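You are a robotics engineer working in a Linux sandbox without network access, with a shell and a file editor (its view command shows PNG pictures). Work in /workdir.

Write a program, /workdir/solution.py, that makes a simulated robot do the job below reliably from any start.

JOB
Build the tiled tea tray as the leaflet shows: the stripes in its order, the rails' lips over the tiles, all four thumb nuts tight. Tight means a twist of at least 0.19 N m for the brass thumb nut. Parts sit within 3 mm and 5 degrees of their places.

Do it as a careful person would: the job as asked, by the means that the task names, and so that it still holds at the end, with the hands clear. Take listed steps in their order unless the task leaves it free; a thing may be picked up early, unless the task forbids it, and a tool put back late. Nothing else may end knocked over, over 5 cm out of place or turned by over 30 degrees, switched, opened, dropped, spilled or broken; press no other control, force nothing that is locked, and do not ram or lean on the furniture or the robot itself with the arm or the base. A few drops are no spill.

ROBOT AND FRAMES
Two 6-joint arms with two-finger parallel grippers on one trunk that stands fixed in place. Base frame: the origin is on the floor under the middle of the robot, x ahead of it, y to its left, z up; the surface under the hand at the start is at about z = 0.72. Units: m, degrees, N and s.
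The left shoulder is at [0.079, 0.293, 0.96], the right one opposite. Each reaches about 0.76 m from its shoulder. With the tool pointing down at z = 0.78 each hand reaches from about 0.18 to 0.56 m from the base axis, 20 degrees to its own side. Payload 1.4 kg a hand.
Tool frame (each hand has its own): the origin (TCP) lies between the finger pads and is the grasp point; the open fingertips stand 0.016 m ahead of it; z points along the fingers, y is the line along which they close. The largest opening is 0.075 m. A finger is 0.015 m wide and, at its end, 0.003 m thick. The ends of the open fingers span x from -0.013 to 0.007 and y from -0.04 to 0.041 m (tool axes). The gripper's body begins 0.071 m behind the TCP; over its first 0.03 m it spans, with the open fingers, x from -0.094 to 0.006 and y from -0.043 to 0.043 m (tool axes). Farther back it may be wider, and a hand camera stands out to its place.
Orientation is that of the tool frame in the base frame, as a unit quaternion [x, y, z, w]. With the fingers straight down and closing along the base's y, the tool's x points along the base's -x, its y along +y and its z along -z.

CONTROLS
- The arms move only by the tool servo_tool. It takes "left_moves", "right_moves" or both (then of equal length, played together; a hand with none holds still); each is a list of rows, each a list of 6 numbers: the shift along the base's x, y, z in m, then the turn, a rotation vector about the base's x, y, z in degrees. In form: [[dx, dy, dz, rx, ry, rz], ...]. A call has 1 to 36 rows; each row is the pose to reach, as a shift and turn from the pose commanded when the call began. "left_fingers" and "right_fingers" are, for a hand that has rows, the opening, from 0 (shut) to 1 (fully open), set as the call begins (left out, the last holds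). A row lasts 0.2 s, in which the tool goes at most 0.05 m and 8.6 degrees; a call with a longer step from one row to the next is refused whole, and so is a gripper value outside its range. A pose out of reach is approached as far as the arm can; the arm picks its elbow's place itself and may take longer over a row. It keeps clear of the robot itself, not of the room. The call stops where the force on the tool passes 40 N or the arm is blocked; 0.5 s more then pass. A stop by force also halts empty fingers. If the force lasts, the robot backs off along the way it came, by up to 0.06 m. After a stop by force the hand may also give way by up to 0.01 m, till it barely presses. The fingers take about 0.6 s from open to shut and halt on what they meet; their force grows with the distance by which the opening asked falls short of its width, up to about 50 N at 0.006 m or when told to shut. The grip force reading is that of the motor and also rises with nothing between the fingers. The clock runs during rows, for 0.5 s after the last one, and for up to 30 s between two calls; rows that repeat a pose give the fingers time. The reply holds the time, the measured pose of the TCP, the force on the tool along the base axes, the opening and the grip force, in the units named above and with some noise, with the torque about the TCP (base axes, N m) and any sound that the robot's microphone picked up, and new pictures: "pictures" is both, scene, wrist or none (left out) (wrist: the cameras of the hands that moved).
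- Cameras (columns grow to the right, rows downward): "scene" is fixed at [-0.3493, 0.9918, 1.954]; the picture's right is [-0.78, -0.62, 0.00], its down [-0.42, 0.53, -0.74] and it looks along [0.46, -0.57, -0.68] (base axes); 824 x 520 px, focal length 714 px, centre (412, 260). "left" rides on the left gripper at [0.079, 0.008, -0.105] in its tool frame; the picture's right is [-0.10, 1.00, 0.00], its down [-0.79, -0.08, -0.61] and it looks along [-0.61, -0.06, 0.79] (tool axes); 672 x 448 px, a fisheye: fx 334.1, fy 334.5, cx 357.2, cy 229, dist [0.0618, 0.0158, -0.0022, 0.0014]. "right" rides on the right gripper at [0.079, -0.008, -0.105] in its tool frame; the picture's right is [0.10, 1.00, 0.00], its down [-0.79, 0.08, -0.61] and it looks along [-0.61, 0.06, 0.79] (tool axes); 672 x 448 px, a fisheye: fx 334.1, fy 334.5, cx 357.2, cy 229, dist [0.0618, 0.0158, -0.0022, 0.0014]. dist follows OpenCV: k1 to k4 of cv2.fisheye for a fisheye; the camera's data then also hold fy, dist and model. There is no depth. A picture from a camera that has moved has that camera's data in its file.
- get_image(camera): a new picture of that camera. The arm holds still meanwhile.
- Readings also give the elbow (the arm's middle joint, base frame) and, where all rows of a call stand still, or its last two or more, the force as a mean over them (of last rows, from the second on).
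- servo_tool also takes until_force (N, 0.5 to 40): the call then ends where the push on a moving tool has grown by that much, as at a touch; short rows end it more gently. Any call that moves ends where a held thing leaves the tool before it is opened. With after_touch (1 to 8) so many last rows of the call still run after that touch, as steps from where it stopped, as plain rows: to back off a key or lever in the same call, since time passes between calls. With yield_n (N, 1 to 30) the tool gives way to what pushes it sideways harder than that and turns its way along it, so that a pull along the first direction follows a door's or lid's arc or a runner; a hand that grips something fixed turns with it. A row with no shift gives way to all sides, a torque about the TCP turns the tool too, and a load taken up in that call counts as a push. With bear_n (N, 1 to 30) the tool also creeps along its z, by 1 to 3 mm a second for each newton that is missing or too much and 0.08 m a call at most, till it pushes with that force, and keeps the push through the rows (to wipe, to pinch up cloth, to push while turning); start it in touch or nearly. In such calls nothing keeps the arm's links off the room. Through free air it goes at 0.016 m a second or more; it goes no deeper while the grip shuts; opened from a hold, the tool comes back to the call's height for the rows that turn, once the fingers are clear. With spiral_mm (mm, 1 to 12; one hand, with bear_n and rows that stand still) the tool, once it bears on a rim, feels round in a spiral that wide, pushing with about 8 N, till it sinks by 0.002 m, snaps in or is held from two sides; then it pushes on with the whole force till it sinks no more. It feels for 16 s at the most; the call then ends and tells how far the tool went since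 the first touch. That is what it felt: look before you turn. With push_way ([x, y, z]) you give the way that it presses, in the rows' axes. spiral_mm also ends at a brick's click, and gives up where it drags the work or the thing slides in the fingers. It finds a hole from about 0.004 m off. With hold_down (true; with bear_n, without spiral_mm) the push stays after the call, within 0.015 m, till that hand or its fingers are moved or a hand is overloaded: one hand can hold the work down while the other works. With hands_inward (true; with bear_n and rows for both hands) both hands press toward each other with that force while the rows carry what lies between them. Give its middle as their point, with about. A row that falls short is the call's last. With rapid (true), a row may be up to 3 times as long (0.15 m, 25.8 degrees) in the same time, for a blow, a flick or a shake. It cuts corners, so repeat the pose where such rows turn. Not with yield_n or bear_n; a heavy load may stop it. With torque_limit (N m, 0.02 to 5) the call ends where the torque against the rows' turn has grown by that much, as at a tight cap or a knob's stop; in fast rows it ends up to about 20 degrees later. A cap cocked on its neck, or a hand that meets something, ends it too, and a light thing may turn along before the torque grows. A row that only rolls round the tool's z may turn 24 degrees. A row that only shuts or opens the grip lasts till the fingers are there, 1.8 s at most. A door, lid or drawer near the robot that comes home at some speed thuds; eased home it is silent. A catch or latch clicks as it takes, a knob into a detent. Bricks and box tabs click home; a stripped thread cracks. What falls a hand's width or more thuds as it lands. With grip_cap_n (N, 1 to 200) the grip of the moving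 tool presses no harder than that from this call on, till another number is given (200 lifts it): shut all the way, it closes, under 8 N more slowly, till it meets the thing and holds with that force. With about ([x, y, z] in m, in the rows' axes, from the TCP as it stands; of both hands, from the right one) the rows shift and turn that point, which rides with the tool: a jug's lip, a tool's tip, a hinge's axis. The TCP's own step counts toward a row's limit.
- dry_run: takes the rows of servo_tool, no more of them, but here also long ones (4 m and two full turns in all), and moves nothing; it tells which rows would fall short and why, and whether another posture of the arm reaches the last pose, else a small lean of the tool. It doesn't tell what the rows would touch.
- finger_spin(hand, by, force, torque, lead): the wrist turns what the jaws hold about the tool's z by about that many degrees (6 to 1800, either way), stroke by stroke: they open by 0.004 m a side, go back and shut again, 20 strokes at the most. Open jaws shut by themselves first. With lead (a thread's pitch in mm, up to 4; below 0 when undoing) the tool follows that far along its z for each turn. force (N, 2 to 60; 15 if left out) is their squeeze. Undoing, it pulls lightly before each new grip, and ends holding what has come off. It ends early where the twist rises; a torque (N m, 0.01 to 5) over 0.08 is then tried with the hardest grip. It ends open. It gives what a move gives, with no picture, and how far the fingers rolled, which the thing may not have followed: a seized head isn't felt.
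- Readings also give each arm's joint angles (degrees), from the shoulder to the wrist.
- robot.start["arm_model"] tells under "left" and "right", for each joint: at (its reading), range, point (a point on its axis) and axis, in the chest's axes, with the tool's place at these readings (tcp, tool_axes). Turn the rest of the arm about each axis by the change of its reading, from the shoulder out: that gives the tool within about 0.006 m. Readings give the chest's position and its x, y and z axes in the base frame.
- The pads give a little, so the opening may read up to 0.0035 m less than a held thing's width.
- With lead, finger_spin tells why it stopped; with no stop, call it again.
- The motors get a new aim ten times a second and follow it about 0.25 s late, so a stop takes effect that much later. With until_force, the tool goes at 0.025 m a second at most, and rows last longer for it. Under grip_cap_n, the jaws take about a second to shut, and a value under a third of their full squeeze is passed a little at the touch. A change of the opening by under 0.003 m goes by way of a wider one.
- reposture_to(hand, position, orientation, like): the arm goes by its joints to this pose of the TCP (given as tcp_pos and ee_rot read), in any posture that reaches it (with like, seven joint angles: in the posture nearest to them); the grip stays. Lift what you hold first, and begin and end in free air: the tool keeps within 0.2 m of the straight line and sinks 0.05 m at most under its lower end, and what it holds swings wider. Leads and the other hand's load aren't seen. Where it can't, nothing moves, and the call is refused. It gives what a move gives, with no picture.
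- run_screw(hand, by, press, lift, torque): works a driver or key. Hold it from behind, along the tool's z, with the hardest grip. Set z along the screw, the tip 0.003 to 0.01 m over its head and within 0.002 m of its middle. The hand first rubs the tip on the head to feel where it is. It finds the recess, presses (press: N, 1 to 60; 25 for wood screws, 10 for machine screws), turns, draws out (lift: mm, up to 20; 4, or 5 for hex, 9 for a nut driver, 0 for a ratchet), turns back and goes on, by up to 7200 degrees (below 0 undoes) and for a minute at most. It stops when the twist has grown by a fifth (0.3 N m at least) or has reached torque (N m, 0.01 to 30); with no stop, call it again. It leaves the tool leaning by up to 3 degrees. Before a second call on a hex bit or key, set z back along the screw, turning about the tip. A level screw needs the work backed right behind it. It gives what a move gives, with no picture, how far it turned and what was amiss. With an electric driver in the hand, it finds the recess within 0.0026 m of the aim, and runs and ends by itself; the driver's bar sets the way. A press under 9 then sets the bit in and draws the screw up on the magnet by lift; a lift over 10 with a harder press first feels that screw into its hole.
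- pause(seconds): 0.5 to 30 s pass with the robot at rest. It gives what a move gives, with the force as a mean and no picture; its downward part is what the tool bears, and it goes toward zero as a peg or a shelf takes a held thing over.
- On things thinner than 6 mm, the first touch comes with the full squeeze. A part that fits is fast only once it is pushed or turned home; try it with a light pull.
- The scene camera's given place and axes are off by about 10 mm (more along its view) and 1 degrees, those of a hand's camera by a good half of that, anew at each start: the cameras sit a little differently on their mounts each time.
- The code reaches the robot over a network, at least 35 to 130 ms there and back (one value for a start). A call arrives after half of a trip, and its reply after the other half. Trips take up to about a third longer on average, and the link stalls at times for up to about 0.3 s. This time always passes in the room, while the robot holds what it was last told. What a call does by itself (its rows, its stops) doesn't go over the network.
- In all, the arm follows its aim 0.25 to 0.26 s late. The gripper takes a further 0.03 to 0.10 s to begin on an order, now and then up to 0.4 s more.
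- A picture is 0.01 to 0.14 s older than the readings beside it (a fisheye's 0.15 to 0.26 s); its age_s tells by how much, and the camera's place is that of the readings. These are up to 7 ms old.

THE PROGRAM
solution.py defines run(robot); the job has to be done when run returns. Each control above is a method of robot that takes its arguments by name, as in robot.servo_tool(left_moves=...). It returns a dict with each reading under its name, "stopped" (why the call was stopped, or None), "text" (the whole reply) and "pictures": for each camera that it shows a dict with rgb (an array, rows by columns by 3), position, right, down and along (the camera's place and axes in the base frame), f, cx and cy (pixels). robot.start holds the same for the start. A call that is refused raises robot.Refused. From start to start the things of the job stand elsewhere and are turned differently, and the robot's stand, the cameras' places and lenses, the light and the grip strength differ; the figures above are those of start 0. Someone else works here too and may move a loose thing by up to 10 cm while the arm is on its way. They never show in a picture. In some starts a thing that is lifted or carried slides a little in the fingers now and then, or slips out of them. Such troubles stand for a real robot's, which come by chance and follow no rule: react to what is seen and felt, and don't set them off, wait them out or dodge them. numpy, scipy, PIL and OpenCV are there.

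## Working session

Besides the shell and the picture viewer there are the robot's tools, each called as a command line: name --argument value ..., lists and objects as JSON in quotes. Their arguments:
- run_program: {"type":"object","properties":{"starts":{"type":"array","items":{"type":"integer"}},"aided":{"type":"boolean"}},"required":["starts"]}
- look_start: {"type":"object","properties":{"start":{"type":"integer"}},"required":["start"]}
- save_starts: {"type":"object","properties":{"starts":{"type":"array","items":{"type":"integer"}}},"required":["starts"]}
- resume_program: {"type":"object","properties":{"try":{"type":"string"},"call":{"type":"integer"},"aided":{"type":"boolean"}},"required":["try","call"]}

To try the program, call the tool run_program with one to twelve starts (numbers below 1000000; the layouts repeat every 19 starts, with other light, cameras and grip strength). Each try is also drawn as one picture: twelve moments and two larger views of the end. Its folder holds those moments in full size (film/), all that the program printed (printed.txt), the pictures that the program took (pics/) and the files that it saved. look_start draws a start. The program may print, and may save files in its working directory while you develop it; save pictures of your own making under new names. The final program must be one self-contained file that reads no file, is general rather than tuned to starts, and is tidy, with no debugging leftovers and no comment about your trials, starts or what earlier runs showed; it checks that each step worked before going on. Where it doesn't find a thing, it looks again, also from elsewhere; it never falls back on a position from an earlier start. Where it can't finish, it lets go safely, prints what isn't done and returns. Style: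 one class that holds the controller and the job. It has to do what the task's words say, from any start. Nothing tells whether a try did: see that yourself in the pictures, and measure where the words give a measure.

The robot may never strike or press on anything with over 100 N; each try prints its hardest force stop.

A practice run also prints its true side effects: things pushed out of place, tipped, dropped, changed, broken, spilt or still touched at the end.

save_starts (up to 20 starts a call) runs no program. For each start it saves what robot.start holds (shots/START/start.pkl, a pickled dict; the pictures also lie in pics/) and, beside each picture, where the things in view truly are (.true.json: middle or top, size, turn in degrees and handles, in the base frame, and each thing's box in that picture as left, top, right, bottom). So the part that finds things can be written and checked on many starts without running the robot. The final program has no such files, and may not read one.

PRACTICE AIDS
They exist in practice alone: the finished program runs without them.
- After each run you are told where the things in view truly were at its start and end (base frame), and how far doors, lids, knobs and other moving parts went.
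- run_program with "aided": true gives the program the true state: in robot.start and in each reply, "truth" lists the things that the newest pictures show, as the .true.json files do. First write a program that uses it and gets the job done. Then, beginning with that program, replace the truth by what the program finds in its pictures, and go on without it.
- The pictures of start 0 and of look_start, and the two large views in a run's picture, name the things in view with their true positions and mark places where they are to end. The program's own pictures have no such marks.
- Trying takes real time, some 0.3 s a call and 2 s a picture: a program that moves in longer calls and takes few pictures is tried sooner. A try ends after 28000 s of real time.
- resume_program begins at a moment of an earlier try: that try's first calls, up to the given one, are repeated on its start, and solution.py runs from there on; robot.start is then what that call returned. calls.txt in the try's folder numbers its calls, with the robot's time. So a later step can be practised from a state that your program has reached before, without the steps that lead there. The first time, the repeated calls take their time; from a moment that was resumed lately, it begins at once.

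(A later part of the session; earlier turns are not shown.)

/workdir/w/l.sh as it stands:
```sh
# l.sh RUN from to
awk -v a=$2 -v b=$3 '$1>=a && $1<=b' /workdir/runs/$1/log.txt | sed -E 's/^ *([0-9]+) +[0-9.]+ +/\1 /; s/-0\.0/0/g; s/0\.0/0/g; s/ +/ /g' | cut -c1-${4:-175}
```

```bash
cd /workdir; bash w/l.sh 014_start93 66 74 165; echo;  bash w/l.sh 014_start93 132 140 165; echo; bash w/l.sh 014_start81 63 71 165
```

```text
66 . l [444.6 55.2 762.2 1.0] lag [0.6 1.6 -0.6 0.2 -0.3 0.1] F [-8.9 3.6 0.9] Mz 03 G 50 gap 29.2 PIC 
66 firm [-0.4 -0.9 0.1 -0.1 -0.1 -0.2] fix [1.5 -0.8 -0.5 -0.1 -0.4 -0.1] share 0.63 held 0.87 [-20 0.2 21.4] [0 0 -0.6]
66 line_up [0.6 -1.8 -0.9 0 -0.2 -0.1]
67 . l [443.8 56.1 762.4 1.0] lag [0.2 1.1 -1.3 0.3 -0.3 0] F [3.6 -2.3 -1.1] Mz 01 G 50 gap 29.2 PIC 
67 firm [-0.4 -0.1 -0.8 0.1 0.1 0] fix [1.1 -0.9 -1.3 0 -0.2 -0.1] share 0.65 held 0.87 [-20.1 0.2 21.6] [0 0.1 -0.6]
67 line_up [-0.6 -0.9 -1.8 0.2 0 0]
68 . l [444.0 57.0 763.0 1.1] lag [-0.2 1.3 -2.1 0.4 -0.3 0.1] F [0.1 -1.1 -1.3] Mz 03 G 50 gap 29.2 PIC 
68 firm [0.2 -0.1 0.2 0 0 0] fix [1.3 -1.0 -1.1 0 -0.2 -0.1] share 0.65 held 0.83 [-20.1 0.2 21.8] [0 0.1 -0.6]
68 line_up [-0.1 -0.2 -1.2 0.2 -0.1 0.1]
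69 . l [452.2 54.7 761.6 1.1] lag [1.8 -1.2 0 0.3 -0.5 0.1] F [-4.2 2.4 0.6] Mz 04 G 50 gap 29.2 PIC 
69 firm [0.4 -0.1 0.5 -0.1 -0.1 0] fix [1.7 -1.2 -0.6 -0.1 -0.3 -0.1] share 0.64 held 0.89 [-19.9 0.1 21.1] [0 -0.2 -0.6]
69 line_up [4.0 -3.0 3.7 -0.1 0.1 0]
70 . l [451.8 55.0 759.6 1.0] lag [4.9 -3.2 0.6 -0.1 -1.0 0.1] F [9.6 -6.5 0.1] Mz 04 G 50 gap 29.2 PIC 
70 firm [-0.1 0 -0.1 0.1 0.1 0] fix [1.6 -1.2 -0.7 0 -0.2 -0.1] share 0.64 held 0.88 [-19.8 0.1 21.3] [0 0.6 -0.5]
70 line_up [3.8 -2.7 1.8 -0.4 -1.1 -0.1]
71 . l [450.8 55.3 758.3 1.0] lag [6.8 -4.8 0.3 -0.4 -1.9 0.1] F [4.4 -2.4 1.4] Mz 01 G 50 gap 29.2 PIC 
71 firm [0.7 -0.1 0.1 -0.1 -0.2 0] fix [2.3 -1.3 -0.6 -0.1 -0.4 -0.1] share 0.64 held 0.88 [-19.6 0.1 21.2] [0 1.2 -0.4]
71 line_up [3.8 -2.5 0.9 -0.5 -1.9 -0.2]
72 . l [450.5 55.9 758.9 0.9] lag [9.0 -6.0 0.9 -0.6 -2.6 -0.2] F [-3.0 1.7 3.4] Mz 04 G 50 gap 29.2 PIC 
72 firm [0.3 -0.1 0.5 0 -0.1 0] fix [2.5 -1.3 -0.1 -0.2 -0.4 -0.1] share 0.64 held 0.88 [-19.7 0.1 21.4] [0 1.3 -0.4]
72 insert [3.5 -2.1 1.5 -0.3 -1.6 -0.3]
73 . l [443.4 60.3 759.7 1.1] lag [1.9 -1.6 1.7 0.1 -0.6 -0.1] F [-1.7 0.4 0.7] Mz 01 G 0 gap 36.3 
74 . l [445.0 59.4 784.6 1.0] lag [1.4 -1.3 -1.1 0 -0.1 -0.1] F [-2.6 1.1 -1.1] Mz 02 G 0 gap 36.3 PIC 
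74 look [-0.5 1.0 -0.9 0 0.1 0.1] fix [1.8 -0.2 -1.0 -0.1 -0.3 0] share 0.65 focus 0.92 [465.4 54.7 731.6 1.2] tilt 1.39
74 TILE 2 merit 0.92 [4.6 -1.7 1.6 -0.3 -1.3 -0.5]

132 . l [443.1 3.9 763.3 1.5] lag [-1.3 0.1 -1.6 0 0.1 0.1] F [-0.4 -0.9 -0.4] Mz 04 G 50 gap 29.2 PIC 
132 look [0 0.1 0.2 -0.1 0 0] fix [1.2 0.3 0 -0.1 0 0] share 0.65 held 0.82 [-22.4 0 22.3] [0 -8.1 -0.4]
132 line_up [-1.3 -3.7 -1.5 -0.1 0.2 0.1]
133 . l [444.6 6.4 763.5 1.7] lag [-0.9 -0.5 -2.4 -0.1 0.3 0.4] F [-3.0 1.0 -2.0] Mz 03 G 50 gap 29.2 PIC 
133 firm [-1.0 -1.0 -0.6 0.1 0.1 -0.2] fix [0.2 -0.7 -0.6 0 0.1 -0.2] share 0.66 held 0.83 [-22.5 0 22.4] [0 -8.0 -0.4]
133 line_up [-0.6 -2.3 -2.0 -0.1 0.2 0.2]
134 . l [444.8 8.1 764.1 1.3] lag [-1.2 -0.6 -3.3 0 0.2 0.2] F [-0.8 -0.2 -2.1] Mz 00 G 50 gap 29.2 PIC 
134 firm [-0.3 0.1 -0.4 0 0.1 0] fix [-0.1 -0.5 -1.0 0 0.1 -0.2] share 0.66 held 0.80 [-22.6 0 22.5] [0 -8.0 -0.4]
134 line_up [-0.6 -0.5 -1.8 0.1 0 -0.2]
135 . l [452.7 8.0 765.4 1.4] lag [0 -0.9 0.8 -0.1 -0.1 0.2] F [-5.5 2.4 0.1] Mz 05 G 50 gap 29.2 PIC 
135 firm [0.5 -0.3 0.9 -0.1 -0.1 0] fix [0.4 -0.8 -0.1 -0.2 0.1 -0.2] share 0.64 held 0.60 [-22.5 0 22.4] [0 -8.0 -0.4]
135 line_up [3.4 -1.5 5.6 -0.2 -0.3 -0.1]
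136 . l [451.3 8.6 762.0 1.2] lag [1.6 -1.3 1.6 -0.2 0 0] F [-4.6 4.3 1.0] Mz 00 G 50 gap 29.2 PIC 
136 firm [0.2 0.2 0.2 0 -0.1 0.1] fix [0.6 -0.6 0.1 -0.1 0 -0.1] share 0.63 held 0.82 [-22.4 0.1 22.5] [0 -7.6 -0.4]
136 line_up [2.5 -0.5 2.4 0 -0.5 -0.2]
137 . l [450.4 8.1 760 1.2] lag [2.8 -2.1 1.2 -0.4 -0.6 -0.2] F [3.8 -3.3 2.5] Mz 02 G 50 gap 29.2 PIC 
137 firm [0.6 0.6 -0.2 0.1 0 0] fix [1.2 0 -0.1 0 -0.1 -0.1] share 0.63 held 0.80 [-22.1 0 22.6] [0 -6.3 -0.4]
137 line_up [2.7 -0.4 0.6 -0.2 -2.0 -0.2]
138 . l [450.8 8.9 761.1 1.6] lag [4.7 -1.5 2.0 -0.3 -1.1 0] F [-4.8 2.7 2.3] Mz 02 G 50 gap 29.2 PIC 
138 firm [0 -1.1 0.4 -0.1 -0.1 -0.1] fix [1.3 -1.1 0.3 -0.1 -0.2 -0.3] share 0.64 held 0.82 [-22.1 0.1 22.7] [0 -6.2 -0.4]
138 insert [2.8 -0.7 2.3 -0.1 -0.8 0]
139 . l [450.4 9.0 759.7 1.5] lag [4.3 -1.4 0.6 -0.4 -1.2 -0.1] F [4.1 -2.4 -1.7] Mz 01 G 0 gap 36.3 
140 . l [452.3 8.3 784.4 1.5] lag [1.8 -1.2 -1.3 0 -0.2 0] F [-1.5 0.2 -0.4] Mz 03 G 0 gap 36.3 PIC 
140 look [-0.7 0.8 -0.7 0.1 0.2 0.1] fix [0.5 -0.3 -0.4 0 0 -0.1] share 0.67 focus 0.88 [466.0 9.1 730 1.6] tilt 00
140 TILE 4 merit 0.88 [3.8 -0.6 0 0 0 -0.1]

63 . l [447.2 166.7 763.8 -3.5] lag [2.0 -0.2 -0.8 0.1 -0.6 0.2] F [6.1 -1.8 -0.9] Mz 04 G 53 gap 29.2 PIC 
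63 firm [0 -0.5 -0.2 0.1 0 0] fix [0.9 -1.2 -1.2 0 -0.1 0] share 0.67 held 0.75 [-20.7 0 21.9] [0.1 -4.1 0]
63 line_up [0.9 -1.8 -1.7 0.1 2.6 -0.6]
64 . l [443.6 168.8 762.9 -3.4] lag [-0.3 0.5 -2.4 -0.1 0.1 -0.1] F [4.6 -1.4 -1.7] Mz 02 G 54 gap 29.2 PIC 
64 firm [-0.5 0.1 -0.2 0 0.1 0] fix [0.4 -1.1 -1.4 -0.1 0 0] share 0.67 held 0.73 [-20.9 0.1 22.4] [0.1 -3.9 0]
64 line_up [-2.5 -0.1 -2.8 -0.3 1.0 -0.4]
65 . l [445.0 168.0 764.8 -3.4] lag [-0.7 -0.1 -2.3 0.1 0.4 -0.4] F [0.5 0.6 -1.9] Mz 05 G 54 gap 29.2 PIC 
65 firm [0.3 1.4 0 -0.1 0 0.1] fix [0.7 0.3 -1.4 -0.2 -0.1 0.1] share 0.65 held 0.70 [-20.9 0.1 22.4] [0.1 -3.9 0]
66 . l [453.0 166.4 762.4 -3.3] lag [0.5 -1.1 -1.2 0 0.1 -0.3] F [-3.9 0.7 -0.7] Mz 00 G 54 gap 29.2 PIC 
66 firm [0.1 -0.9 0.5 -0.1 -0.1 -0.1] fix [0.8 -0.6 -0.8 -0.2 -0.1 0] share 0.66 held 0.69 [-20.6 -0.1 21.4] [0 -2.6 -0.3]
66 line_up [3.6 -0.8 4.0 -0.1 -1.4 0]
67 . l [452.5 166.9 761.2 -3.2] lag [2.7 -1.5 0.2 -0.1 -0.6 -0.2] F [-0.1 -0.3 3.3] Mz 04 G 54 gap 29.2 PIC 
67 firm [0.4 -0.4 0.2 0 -0.1 -0.1] fix [1.2 -1.0 -0.6 -0.3 -0.2 -0.1] share 0.65 held 0.68 [-20.4 -0.1 21.4] [0 -1.5 -0.3]
67 line_up [3.6 -0.7 3.3 0 -2.1 0]
68 . l [451.7 167.5 759.1 -3.2] lag [4.3 -1.6 -0.1 -0.2 -1.3 -0.1] F [-6.8 1.9 2.8] Mz 07 G 54 gap 29.2 PIC 
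68 firm [0.6 -0.5 0.3 -0.1 -0.2 0] fix [1.8 -1.6 -0.3 -0.3 -0.5 -0.1] share 0.68 held 0.85 [-20 0 22.2] [0 -1.1 0]
68 line_up [3.1 -0.9 0.4 -0.1 -1.8 -0.3]
69 . l [451.7 168.0 758.9 -3.3] lag [6.1 -1.9 -0.6 -0.6 -1.6 -0.5] F [-4.1 -0.8 2.0] Mz 03 G 54 gap 29.2 PIC 
69 firm [0.2 -0.4 -0.3 0 0 0.1] fix [2.0 -2.0 -0.6 -0.3 -0.5 0] share 0.64 held 0.84 [-19.6 0 22.1] [0 0.4 0.1]
69 insert [3.1 -0.7 0.4 -0.2 -2.2 -0.4]
70 . l [445.9 170.1 758.2 -2.9] lag [0.3 0.2 -1.3 -0.1 -0.1 -0.2] F [-3.8 1.1 0.7] Mz 02 G 0 gap 36.1 
71 . l [445.3 171.5 780.2 -2.8] lag [-1.1 1.4 -4.0 0 0.4 0.1] F [1.2 -1.3 -0.5] Mz 03 G 0 gap 36.1 PIC 
71 look [-0.5 0.4 -0.7 0.2 0.3 -0.1] fix [1.3 -1.4 -1.4 -0.1 -0.2 -0.1] share 0.66 focus 0.86 [476.4 161.1 730 -5.2] tilt 00
71 TILE 2 merit 0.86 [3.9 -0.9 0 0 0 -0.5]
```

```bash
cd /workdir; bash w/l.sh 014_start93 142 166 165 | grep -vE "^1(49|50|57|58|65|66) (\.|look)"; bash w/l.sh 014_start88 228 234 165 | grep " \. "
```

```text
142 . l [473.3 2.3 828.9 -1.1] lag [0.8 -0.7 -0.4 0.1 0.1 -0.3] F [1.1 -1.2 -0.9] Mz 03 G 37 gap 0 PIC 
142 look [-0.6 -2.1 0.3 -0.1 0.3 -0.3] fix [-0.1 -0.6 0 -0.1 0.1 -0.1] share 0.70
142 INSPECT tile-beige 0.92 [3.6 -0.5 1.5 0 -1.6 0.1]
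142 PUSH tile-beige left [535.4 11.3 743.5] [-1.0 0 0] 3.00 cost 0.92
143 . l [550.5 13.3 769.4 -90.5] lag [1.5 0.6 -1.4 0.2 -0.1 0.4] F [0 -1.6 1.8] Mz 02 G 38 gap 0 PIC 
143 look [-0.8 0.3 0.1 0 -0.1 0] fix [-0.9 -0.5 -0.1 -0.2 0 -0.1] share 0.77 focus 0.89 [466.0 9.2 730 1.7] tilt 00
144 . l [551.7 12.3 754.4 -90.5] lag [1.5 0.3 -0.3 0.2 -0.2 0.3] F [-5.1 2.9 1.7] Mz 02 G 38 gap 0 
145 . l [551.4 11.4 755.2 -90.8] lag [2.3 -0.4 0.2 0.2 -0.2 0.2] F [-4.2 2.3 1.2] Mz 02 G 38 gap 0 
146 . l [547.0 10.1 754.9 -91.1] lag [5.2 -1.5 0.2 -0.2 -0.9 -0.1] F [5.5 -3.7 -0.1] Mz 02 G 38 gap 0 
147 . l [542.5 12.3 754.8 -90.6] lag [4.8 -0.5 0.2 -0.1 -0.5 0.1] F [3.2 -2.3 -0.1] Mz 03 G 38 gap 0 
148 . l [548.4 11.0 769.7 -90.4] lag [0.6 -1.2 -1.0 0.2 0.2 0.4] F [-0.5 -0.5 -0.4] Mz 04 G 37 gap 0 
150 INSPECT tile-beige 0.93 [3.4 -0.6 1.3 -0.2 -1.9 0.1]
150 PUSH tile-beige left [535.1 11.4 743.6] [-1.0 0 0] 3.00 cost 0.92
151 . l [547.3 11.6 769.4 -90.6] lag [-1.3 -0.3 -1.2 -0.1 -0.2 0.3] F [0.7 -1.0 -0.6] Mz 02 G 37 gap 0 PIC 
151 look [-1.3 -0.4 0.4 -0.1 -0.1 -0.1] fix [-1.3 -0.4 0.4 -0.1 -0.1 -0.1] share 0.78 focus 0.88 [465.8 9.1 730 1.6] tilt 00
152 . l [548.5 11.3 754.7 -90.5] lag [-1.9 -0.4 0.5 0.1 -0.2 0.2] F [-4.1 2.4 0.9] Mz 01 G 38 gap 0 
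153 . l [551.5 10.9 755.1 -90.7] lag [-0.6 -1.1 1.2 -0.1 -0.2 0.2] F [-4.7 2.6 0.7] Mz 01 G 37 gap 0 
154 . l [545.5 8.8 754.8 -91.2] lag [3.5 -2.5 0.6 -0.3 -1.0 -0.2] F [5.7 -3.4 1.1] Mz 00 G 38 gap 0 
155 . l [543.2 9.7 755.0 -90.8] lag [3.9 -3.5 1.1 -0.4 -1.4 -0.2] F [9.3 -5.8 -1.8] Mz 06 G 37 gap 0 
156 . l [547.3 11.7 768.7 -90.6] lag [-0.8 -0.2 -1.6 0.3 0 0.2] F [-0.2 -0.9 -0.7] Mz 04 G 38 gap 0 
158 INSPECT tile-beige 0.92 [3.2 -0.5 1.2 0 -1.9 0.2]
158 PUSH tile-beige left [534.9 11.5 743.6] [-1.0 0 0] 3.00 cost 0.92
159 . l [544.9 13.4 773.0 -90.5] lag [-3.7 0.8 2.4 0.2 -0.2 0.2] F [1.9 -1.3 0.5] Mz 03 G 38 gap 0 PIC 
159 look [-0.5 0.1 -0.2 0 0 0] fix [-0.8 -0.4 -0.2 -0.1 0 -0.1] share 0.77 focus 0.89 [465.7 8.9 730 1.4] tilt 00
160 . l [547.7 11.3 756.1 -90.5] lag [-2.1 0 1.3 0.4 0 0.2] F [-5.1 3.2 1.5] Mz 03 G 37 gap 0 
161 . l [549.9 11.1 754.3 -90.6] lag [-1.6 -0.2 0.5 0.2 0 0.3] F [-1.8 1.7 2.1] Mz 05 G 38 gap 0 
162 . l [545.5 8.5 754.9 -91.0] lag [4.1 -2.3 0.1 -0.5 -0.6 -0.2] F [5.4 -2.5 -0.2] Mz 05 G 38 gap 0 
163 . l [540.7 11.0 755.6 -90.6] lag [2.5 -1.7 0.8 -0.2 -0.2 -0.1] F [-4.1 2.4 0.7] Mz 00 G 37 gap 0 
164 . l [548.0 11.3 767.9 -90.4] lag [0.6 -0.2 -2.9 0.3 0.2 0.3] F [-0.3 -0.7 -0.6] Mz 02 G 38 gap 0 
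166 INSPECT tile-beige 0.92 [2.0 -0.4 1.3 -0.1 -1.9 0.4]
166 PUSH tile-beige left [533.7 11.7 743.7] [-1.0 0 0] 3.00 cost 0.92
228 . l [399.9 -42.6 761.2 0.2] lag [-0.1 -0.9 -1.0 0 -0.1 -0.1] F [-4.1 2.8 -1.0] Mz 00 G 58 gap 14.9 PIC 
229 . l [401.0 -42.3 763.9 0.3] lag [0.4 -0.2 -1.7 0.2 -0.1 0] F [3.2 -2.3 -1.1] Mz 01 G 57 gap 14.9 PIC 
230 . l [405.9 -42.1 762.1 0.3] lag [0.2 0 0.4 0 -0.3 0] F [-4.1 3.8 0.1] Mz 03 G 58 gap 14.9 PIC 
231 . l [405.3 -42.6 761.7 0.3] lag [1.0 -0.3 2.2 0 -0.3 0.1] F [-1.6 2.2 1.0] Mz 01 G 58 gap 14.9 PIC 
232 . l [404.6 -43.1 760.8 0.2] lag [1.7 -0.6 3.1 0 -0.6 0.1] F [-2.9 2.9 3.9] Mz 02 G 58 gap 14.9 PIC 
233 . l [404.0 -43.4 759.1 0.1] lag [2.4 -0.8 3.0 0.1 -0.6 0] F [-3.8 2.6 4.2] Mz 01 G 58 gap 14.9 PIC 
234 . l [403.1 -42.7 757.8 0.1] lag [1.5 -0.1 1.7 -0.4 -0.4 0] F [3.9 -2.8 2.5] Mz 01 G 0 gap 21.8 
```

```bash
cd /workdir; python w/v.py 014_start88 227:136,60,400,330 229:136,60,400,330 230:136,60,400,330 233:136,60,400,330 235:136,60,400,330 237:136,60,400,330 -s 1.3 -c 3
```

```text
(no output)
```

View /workdir/w/a.png

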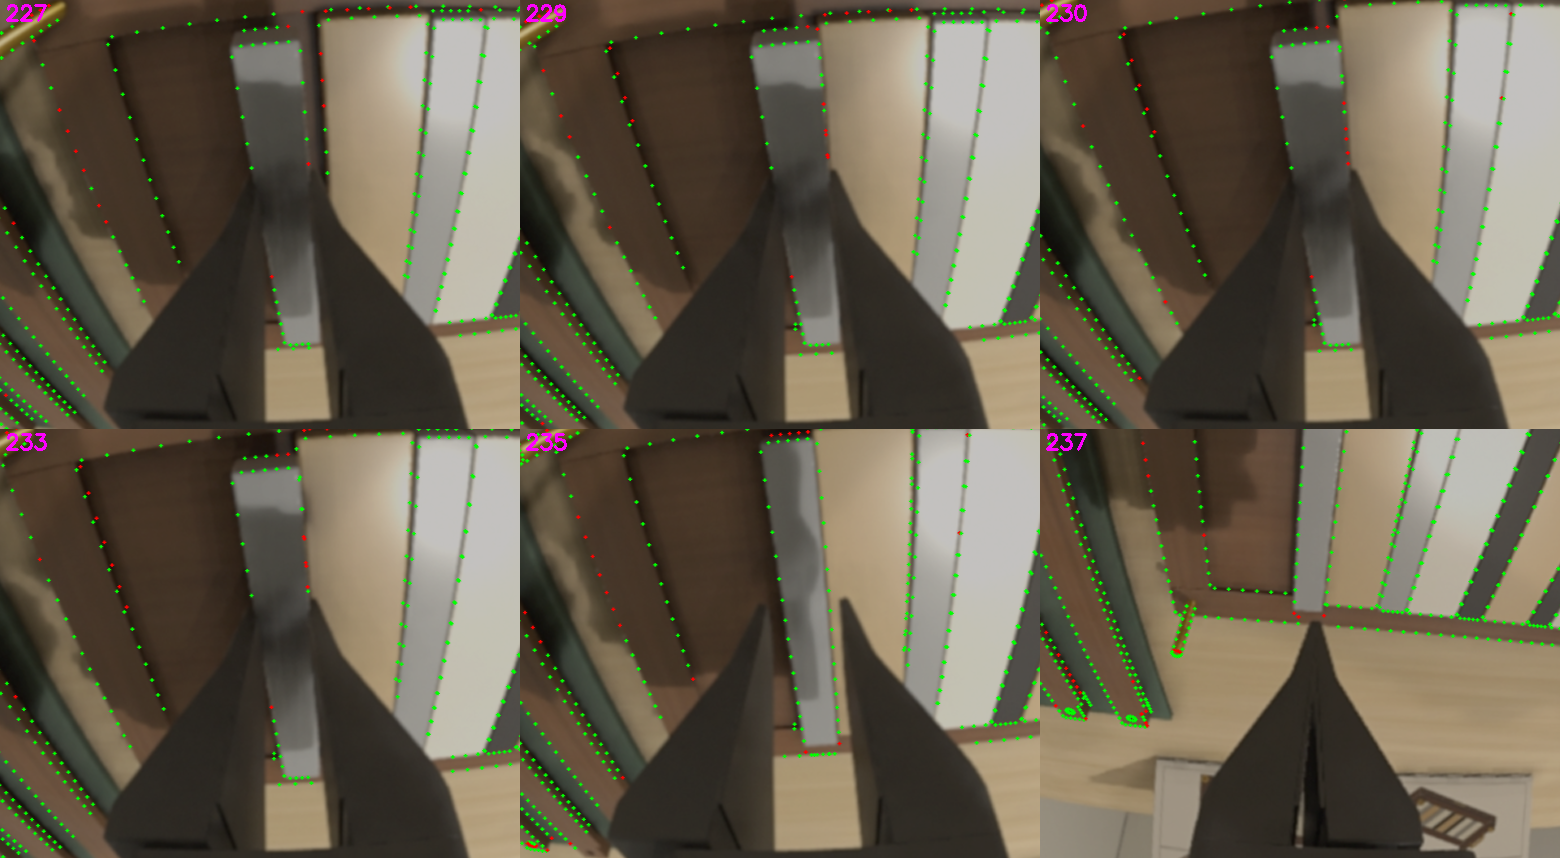

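```bash
cd /workdir; wc -l src/*
```

```text
    92 src/a_geometry.py
    98 src/b_kit.py
   367 src/c_vision.py
   121 src/d_arm.py
   376 src/e_search.py
   169 src/e_touch.py
   289 src/f_controller.py
   333 src/g_handling.py
   361 src/h_job.py
   103 src/z_dev.py
  2309 total
```

```bash
cd /workdir; cat src/h_job.py
```

```text
    # ------------------------------------------------------------ finding lost things

    def views_of(self, place, distance, yaws=(-30, 30), at_board=None):
        """Looks at a place from different sides."""
        arm, views = self.nearest_arm(rigid(place)), []
        for yaw in yaws:
            goal = self.viewpoint(arm, place, yaw * DEG, 12 * DEG, distance)
            if goal is not None:
                reply = self.travel(arm, goal, gap=0, rest=3, picture=True)
                views.append(self.look(arm, reply, at_board=at_board))
        return views

    def search(self, name, near=None):
        """Looks for a missing part: where it was last, then all over the table."""
        way = -1 if name[0] == 'tile' else 1
        places = [] if near is None else [np.r_[near[:2], TABLE]]
        places += list(apply(self.board.pose, [(side * u, v, 0) for side in (way, -way) for u, v in (
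            (0.33, -0.08), (0.1, 0.2), (0.3, 0.2), (0.44, 0.04), (0.28, 0.06), (0.08, -0.07))]))
        for place in places:
            views = self.views_of(place, 0.24, at_board=self.over_board(rigid(place), 0.03))
            if views:
                plan = plan_view(views, rigid(place), (0.24, 0.24))
                self.parts += find_parts(views, plan, self.missing(), self.things(), self.mats)
            dbg('scan', place * 1000, 'missing', self.missing())  #dbg
            dbg_save(self, 'scan', views, place)  #dbg
            if name not in self.missing():
                return
        raise RuntimeError(f'a {name[0]} is not to be found')

    def find_again(self, part):
        self.parts = without(self.parts, part)
        self.search((part.kind, part.colour), part.pose[:3, 3])

    def find_board_again(self):
        """Finds the board, with all that lies on it, after it has been moved."""
        arm = self.nearest_arm(self.board.pose)
        views = [self.develop(shot) for shot in self.photograph(arm, [((0, 0), yaw, 10, 0.33) for yaw in (-35, 35)], None)]
        load = [thing for thing in self.things() if thing is not arm.held and self.over_board(thing.pose)]
        motion = find_moved(views, self.board, load)
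        dbg('board again', motion is not None and mmdeg(difference(motion @ self.board.pose, self.board.pose)))  #dbg
        if motion is None:
            raise RuntimeError('the board is not to be found')
        self.shift_board(motion)

    def put_aside(self, arm):
        """Lays the held part on the board, where the arm gets at most easily."""
        part = arm.held
        if part.kind == 'nut' or part.merit < 0.3:
            arm.grip = arm.first_grip
        spots = [spot @ turn for spot in self.staging_spots(part) for turn in symmetries(part)]
        tools = np.array(spots).reshape(-1, 4, 4) @ inverse(arm.grip)
        room = self.room(arm, tools)
        best = np.argsort(-room)[:min(60, (room > 0).sum())]
        best = best[hand_clear(tools[best], grip_width(part) + 2 * PLAY, self.others())]
        if not len(best):
            raise RuntimeError(f'there is no room to put the {part.kind} down')
        self.stage(arm, inverse(self.board.pose) @ spots[best[0]])

    def withdraw(self, arm):
        """Lifts the hand clear, with its load if it still has one."""
        if arm.held and arm.gap < grip_width(arm.held) - 0.006:
            self.lost, arm.held = arm.held, None
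        if not arm.parked:
            self.move(arm, gap=0 if arm.held else arm.gap + 0.008, rest=3, grip_cap_n=200, may_stop=True)
            self.move(arm, self.lifted(arm, self.tool(arm), self.safe_height(arm)), pace=0.3)

    def recover(self):
        """After a mishap: lifts and empties the hands, and finds again what fell or was not in its place."""
        for arm in self.workers:
            self.withdraw(arm)
        lost, self.lost = self.lost, None
        if lost is self.board:
            self.find_board_again()
        for arm in self.workers:
            if arm.held:
                self.put_aside(arm)
        if lost and lost is not self.board:
            self.find_again(lost)

    # ------------------------------------------------------------ the tiles

    def fitted(self, kind):
        return [part for part in self.parts if part.kind == kind and part.place is not None]

    def part_at(self, kind, place):
        """The part that has been fitted at the place, or None."""
        return next((part for part in self.fitted(kind) if norm((part.place - place)[:3, 3]) < MM), None)

    def choose(self, kind, colour):
        """The loose part of that kind that lies highest, or else nearest to an arm."""
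        while True:
            parts = [part for part in self.parts if (part.kind, part.colour) == (kind, colour) and part.place is None]
            if parts:
                return min(parts, key=lambda part: self.remoteness(part) - (part.pose[2, 3] > TABLE + FLOOR - MM))
            self.search((kind, colour))

    def inspect(self, parts, spots):
        """Measures parts from two sides of each spot on the board, their heights and tilts too."""
        views = sum((self.views_of(apply(self.board.pose, spot), 0.2, (-35, 35), True) for spot in spots), [])
        near = [thing for thing in self.things() if self.over_board(thing.pose)]
        for part in parts:
            part.merit = fit_seated(views, part, without(near, part))
        free = [movable(view, freedom_of(1, 1, 1, 0.3, 0.3, 0.3), self.board.pose[:3, 3]) for view in views]
        free += [movable(part, seated_freedom(part)) for part in parts]
        polish(views, near, free, widths=(2, 1.3, 1))
        for part in parts:
            part.merit = clearness(views, part, without(near, part))
            dbg('INSPECT', name_of(part), part.merit, mmdeg(self.miss(part, part.place)))  #dbg
        dbg_save(self, 'inspect', views)  #dbg

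    def insert(self, arm, place):
        """No finger fits between two tiles.  So the tile comes down pitched and beside its neighbour,
        slides to its place, and is set against the pocket's far wall; let go, its near end drops in."""
        tile, far = arm.held, -np.sign(inverse(arm.grip)[0, 0])
        crowding = [apply(inverse(self.board.pose) @ other.pose, footprint(other))[:, 0].max()
                    - (place[0, 3] - tile.size[1] / 2) for other in self.fitted('tile')]
        aside, high = 0.0035 + max([0.0] + crowding), 0.0048

        def pitched(ahead, right=0.0):
            return rigid((right, 0, 0)) @ place @ rigid((far * ahead, 0, 0)) @ dip(inverse(arm.grip))

        self.bring(arm, pitched(-0.003, aside), 0.018)
        self.look(arm, self.move(arm, self.offer(arm, pitched(-0.003, aside), high), pace=0.3, rest=3, picture=True), at_board=True)
        self.line_up(arm, pitched(-0.003), high, (1.5, 0.7, 1.4))
        end = apply(inverse(self.board.pose @ place) @ tile.pose, (far * TILE_LENGTH / 2, 0, 0))
        down = -UP * (end[2] - 0.0003)
        ahead = (self.board.pose @ place)[:3, 0] * (far * (TILE_LENGTH / 2 + 0.003) - end[0])
        shifts = [down * k / 3 for k in (1, 2, 3, 3)] + [down + ahead * k / 3 for k in (1, 2, 3, 3, 3)]
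        self.look(arm, self.servo(arm, [rigid(shift) @ arm.command for shift in shifts], picture=True), firm=True)
        self.line_up(arm, pitched(0.001), 0.0003, (1.4, 0.9, 1.8), 3)
        dbg('insert', mmdeg(self.miss(tile, pitched(0.001))))  #dbg
        tile.place = place
        self.release(arm, place, 0.003)

    def lay_tile(self, index):
        """Lays a tile in its place, and has a closer look at it unless it plainly lies well."""
        tile = self.part_at('tile', stripe_place(index))
        if tile is None:
            arm, place = self.fetch(('tile', STRIPES[index]), stripe_place(index))
            tile = arm.held
            self.insert(arm, place)
            off, tile.play = self.miss(tile, tile.place), 0.8
            dbg('TILE', index, 'merit', tile.merit, mmdeg(off))  #dbg
            if tile.merit > 0.62 and (np.abs(off[:2]) < (0.002, 0.0016)).all() and tile.pose[2, 2] > 1 - 1e-9:
                return
        self.seat_tiles([tile], [tile.place[:3, 3]])

    def seat_tiles(self, tiles, spots):
        """Sees that the tiles lie flat in the pocket, and pushes down those that ride on an edge."""
        for _ in range(4):
            self.inspect(tiles, spots)
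            for tile in tiles:
                if tile.merit < 0.4 or np.abs(self.miss(tile, tile.place)[:2]).max() > 0.012:
                    self.lost = tile
                    raise RuntimeError('a tile is not in its place')
            riding = [tile for tile in tiles if highest_side(tile)[2] > TABLE + FLOOR + 0.002]
            for tile in without(tiles, *riding):
                tile.pose = flat_pose(*tile.pose[:2, 3], TABLE + FLOOR, yaw_of(tile.pose))
            if not riding:
                return
            for tile in riding:
                foot = highest_side(tile)
                way = unit((tile.pose[:3, 3] - foot) * (1, 1, 0))
                below = ground_height(foot - np.outer((0.002, 0.005, 0.008), way), self.others(tile)).max()
                self.push(tile, foot + TILE_HEIGHT * tile.pose[:3, 2], way, 0.003, below + 0.0025)
                tile.pose = rigid(0.0015 * way) @ flat_pose(*tile.pose[:2, 3], TABLE + FLOOR, yaw_of(tile.pose))
        raise RuntimeError('a tile does not lie flat')

    def check_tiles(self):
        tiles = self.fitted('tile')
        self.seat_tiles(tiles, [(-0.07, 0, FLOOR), (0.07, 0, FLOOR)])
        for tile in tiles:
            tile.play = 0.15

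    # ------------------------------------------------------------ the rails, bars and nuts

    def hole_heights(self, part, place):
        """How high the part's holes are over their seats."""
        holes = np.outer(HOLES[part.kind], (1, 0, 0))
        return (apply(part.pose, holes) - apply(self.board.pose @ place, holes))[:, 2]

    def find_studs(self, arm, place, top, depths):
        """Lets the held part down where its holes most likely meet the studs, till all go over them
        to those depths.  Each miss tells more of where they are.  The studs' tips are top over the seat."""
        part, errors = arm.held, possible_errors(inverse(arm.grip))
        odds = np.ones(len(errors))
        for _ in range(10):
            options = errors[:300]
            along, across, turn = -options[(chances(part, errors - options[:, None], 0.5 * MM).prod(-1) @ odds).argmax()]
            aim = place @ flat_pose(along, across, 0, turn)
            self.hold_at(arm, aim, top + 0.004)
            self.line_up(arm, aim, top + 0.004, (0.7, 0.7, 1.4))
            for depth in depths:
                self.hold_at(arm, aim, top - depth, 0.07)
                over = self.hole_heights(part, place) < top - 0.4 * depth
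                dbg('PECK', part.kind, 'aim', np.r_[along / MM, across / MM, turn / DEG], 'at', mmdeg(self.miss(part, place, top)),  #dbg
                    'ends', (self.hole_heights(part, place) - top) / MM, over)  #dbg
                if not over.all():
                    break
            else:
                return aim
            likely = chances(part, errors + self.miss(part, place)[[0, 1, 5]], 0.4 * MM)
            odds *= (0.1 + np.where(over, likely, 1 - likely)).prod(-1)
        raise RuntimeError(f'the {part.kind} does not go over its studs')

    def thread(self, kind, place):
        """Lowers a rail or a bar over its two studs."""
        part = self.part_at(kind, place)
        if part is None:
            arm, place = self.fetch((kind, None), place)
            part, top = arm.held, STUD_TOP - place[2, 3]
            self.bring(arm, rigid(-0.025 * unit(place[:3, 3] * (1, 1, 0))) @ place, top + 0.012)
            aim = self.find_studs(arm, place, top, (0.009, top / 2 + 0.003))
            self.move(arm, self.offer(arm, aim, 0.004), pace=0.1, rest=2)
            part.place = place
            self.release(arm, place, rise=0.04)
            dbg('THREAD end', part.merit, mmdeg(self.miss(part, place)))  #dbg
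        self.inspect([part], apply(part.place, np.outer(HOLES[kind], (0.85, 0, 0))))
        off = self.miss(part, part.place)
        if part.merit < 0.35 or norm(off[:2]) > 0.003 or self.hole_heights(part, part.place).max() > 0.003:
            self.lost = part if part.merit < 0.35 else None
            part.place = None
            raise RuntimeError(f'the {kind} is not seated')
        part.pose, part.play = flat_pose(*part.pose[:2, 3], TABLE + place[2, 3], yaw_of(part.pose)), 0.3

    def set_nut(self, place):
        """Puts a nut on its stud.  A touch beside the hole first tells just how high the stud's tip is."""
        top = STUD_TOP - place[2, 3]
        arm, place = self.fetch(('nut', None), place, top)
        nut = arm.held
        self.bring(arm, place, top + 0.018)
        beside = place @ rigid(0.0052 * unit(arm.grip[1, :3] * (1, 1, 0)))
        self.hold_at(arm, beside, top + 0.004)
        self.hold_at(arm, beside, top - 0.0045, 0.07)
        felt = self.hole_heights(nut, place)[0]
        dbg('NUT reference', (felt - top) / MM, mmdeg(self.miss(nut, beside, top)))  #dbg
        self.move(arm, self.offer(arm, beside, top + 0.004), pace=0.2)
        self.find_studs(arm, place, np.clip(felt, top - 0.0025, top + 0.0025), (0.008,))
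        arm.held, nut.place, nut.play = None, place, 0.6
        nut.pose = raised(self.board.pose @ place, self.hole_heights(nut, place)[0] + top - felt)
        self.move(arm, gap=grip_width(nut) + 2 * PLAY, rest=2)

    def plan_stroke(self, nut):
        """The arm, and its grips in the order of the turn, for the longest stroke round the nut."""
        plans = []
        for arm, tilt in itertools.product(self.workers, (15, 8, 22, 0, 30, -8, -15)):
            outward = nut.pose[:2, 3] - arm.foot[:2, 3]
            yaws = np.arctan2(outward[1], outward[0]) - yaw_of(nut.pose) + np.linspace(80, -80, 17) * DEG
            grips = np.array([nut_grip(yaw, tilt * DEG) for yaw in yaws])
            tools = self.board.pose @ nut.place @ grips
            good = self.room(arm, tools) > 5 * DEG
            good[good] = hand_clear(tools[good], grip_width(nut) + 0.009, self.others(nut))
            plans.append(Record(arm=arm, grips=grips[longest_run(good)], tilt=tilt))
        plan = max(plans, key=lambda plan: len(plan.grips) - abs(plan.tilt - 14) / 8 + 2 * (not plan.arm.parked))
        if len(plan.grips) < 3:
            raise RuntimeError('the nut is out of reach')
        dbg('STROKE', plan.arm.side, plan.tilt, len(plan.grips))  #dbg
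        return plan.arm, plan.grips

    def swing(self, arm, nut, goal, gap, **options):
        """Sets the fingers, then takes the hand quickly round the nut to that grip."""
        turn = wrap(yaw_of(nut.pose @ goal) - yaw_of(self.tool(arm)))
        count = int(abs(turn) / (20 * DEG)) + 1
        commands = [self.reading_for(arm, nut.pose @ about(2, turn * (index / count - 1)) @ goal) for index in range(count + 1)]
        return self.servo(arm, [arm.command] * 2 + commands + commands[-1:], gap, rapid=True, **options)

    def gauge_nut(self, arm, nut, reply):
        """How high the nut on its stud still is over its seat."""
        view = self.look(arm, reply, at_board=True)
        height = self.hole_heights(nut, nut.place)[0]
        nut.merit = clearness([view], nut, [])
        dbg('NUT', nut.merit, mmdeg(self.miss(nut, nut.place))[:3])  #dbg
        nut.pose = raised(self.board.pose @ nut.place, max(height, 0))
        return height

    def twist_tight(self, arm, nut, grips, torque):
        """Turns the nut slowly with a firm grip.  Tells whether it takes the torque."""
        start = nut.pose @ grips[max(len(grips) // 2 - 2, 0)]
        self.move(arm, start, rest=2)
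        self.correct(arm, start)
        self.move(arm, gap=0, grip_cap_n=40, rest=4)
        angles = np.arange(1, min(36, 10 * len(grips) - 10)) * DEG
        reply = self.servo(arm, [nudged(arm.command, np.r_[0, 0, 0, -angle * UP], self.read_point(arm, nut.pose[:3, 3]))
                                 for angle in angles], torque_limit=torque, may_stop=True)
        dbg('TWIST', torque, reply['stopped'], reply[arm.side + '_moment'])  #dbg
        self.move(arm, gap=grip_width(nut) + 0.008, grip_cap_n=200, rest=3)
        return 'torque' in (reply['stopped'] or '')

    def run_down(self, arm, nut, grips):
        """Spins the nut with a light grip till it resists or sinks no more, then twists it tight."""
        heights, resists = [], False
        for _ in range(MOST_STROKES):
            reply = self.swing(arm, nut, grips[0], grip_width(nut) + 0.008, picture=True)
            heights.append(self.gauge_nut(arm, nut, reply))
            stalled = len(heights) > 4 and np.mean(heights[-5:-3]) - np.mean(heights[-2:]) < 0.0003
            if (resists or stalled) and heights[-1] < 0.004:
                resists = False
                if self.twist_tight(arm, nut, grips, TIGHT):
                    return
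                heights = heights[-1:]
            else:
                goal = raised(grips[-1], -0.0015 * (len(heights) < 4 and heights[-1] > 0.005))
                resists = self.swing(arm, nut, goal, 0.018, grip_cap_n=16, torque_limit=0.1, may_stop=True)['stopped']
        raise RuntimeError('a nut does not get tight')

    def screw(self, place):
        """Sets a nut on its stud and turns it tight."""
        if self.part_at('nut', place) is None:
            self.set_nut(place)
        nut = self.part_at('nut', place)
        arm, grips = self.plan_stroke(nut)
        middle = grips[len(grips) // 2]
        reply = self.travel(arm, raised(nut.pose @ middle, 0.016), gap=grip_width(nut) + 2 * PLAY, rest=3, picture=True)
        self.gauge_nut(arm, nut, reply)
        if nut.merit < 0.3:
            self.lost = nut
            raise RuntimeError('a nut has left its stud')
        self.move(arm, nut.pose @ middle, pace=0.3)
        self.run_down(arm, nut, grips)
        dbg_nut(self, arm, nut, grips)  #dbg
        self.gauge_nut(arm, nut, self.move(arm, raised(self.tool(arm), HOVER), pace=0.4, rest=3, picture=True))
        nut.play = 0.3

    # ------------------------------------------------------------ the job

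    def steps(self):
        """The leaflet's steps: what each one is, and the method and arguments that do it."""
        steps = [(f'tile {index + 1}', self.lay_tile, index) for index in range(len(STRIPES))]
        steps += [('the check of the tiles', self.check_tiles)]
        steps += [(f'the {name} rail', self.thread, 'rail', flat_pose(0, v * STUD_V, FRAME_TOP, np.pi * (v > 0)))
                  for name, v in (('front', -1), ('back', 1))]
        steps += [(f'the {name} bar', self.thread, 'bar', flat_pose(u * STUD_U, 0, FRAME_TOP + RAIL_HEIGHT, np.pi / 2))
                  for name, u in (('left', -1), ('right', 1))]
        seats = [flat_pose(u, v, FRAME_TOP + RAIL_HEIGHT + BAR_HEIGHT, 0) for u, v in STUDS]
        return steps + [(f'nut {index + 1}', self.screw, seat) for index, seat in enumerate(seats)]

    def persist(self, step, *arguments):
        """Does a step, and again after each mishap, up to a limit."""
        for attempt in range(ATTEMPTS):
            try:
                if attempt:
                    self.recover()
                return step(*arguments)
            except (RuntimeError, self.robot.Refused) as error:
                dbg('TROUBLE', error)  #dbg
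                trouble = error
        raise RuntimeError(trouble)

    def build(self):
        self.survey()
        self.carry_on(range(21))

    def carry_on(self, indices):
        for index in indices:
            name, *step = self.steps()[index]
            dbg('STEP', index, name)  #dbg
            dbg_save(self, 'step%d' % index)  #dbg
            self.persist(*step)
        for arm in self.workers:
            self.park(arm)
```

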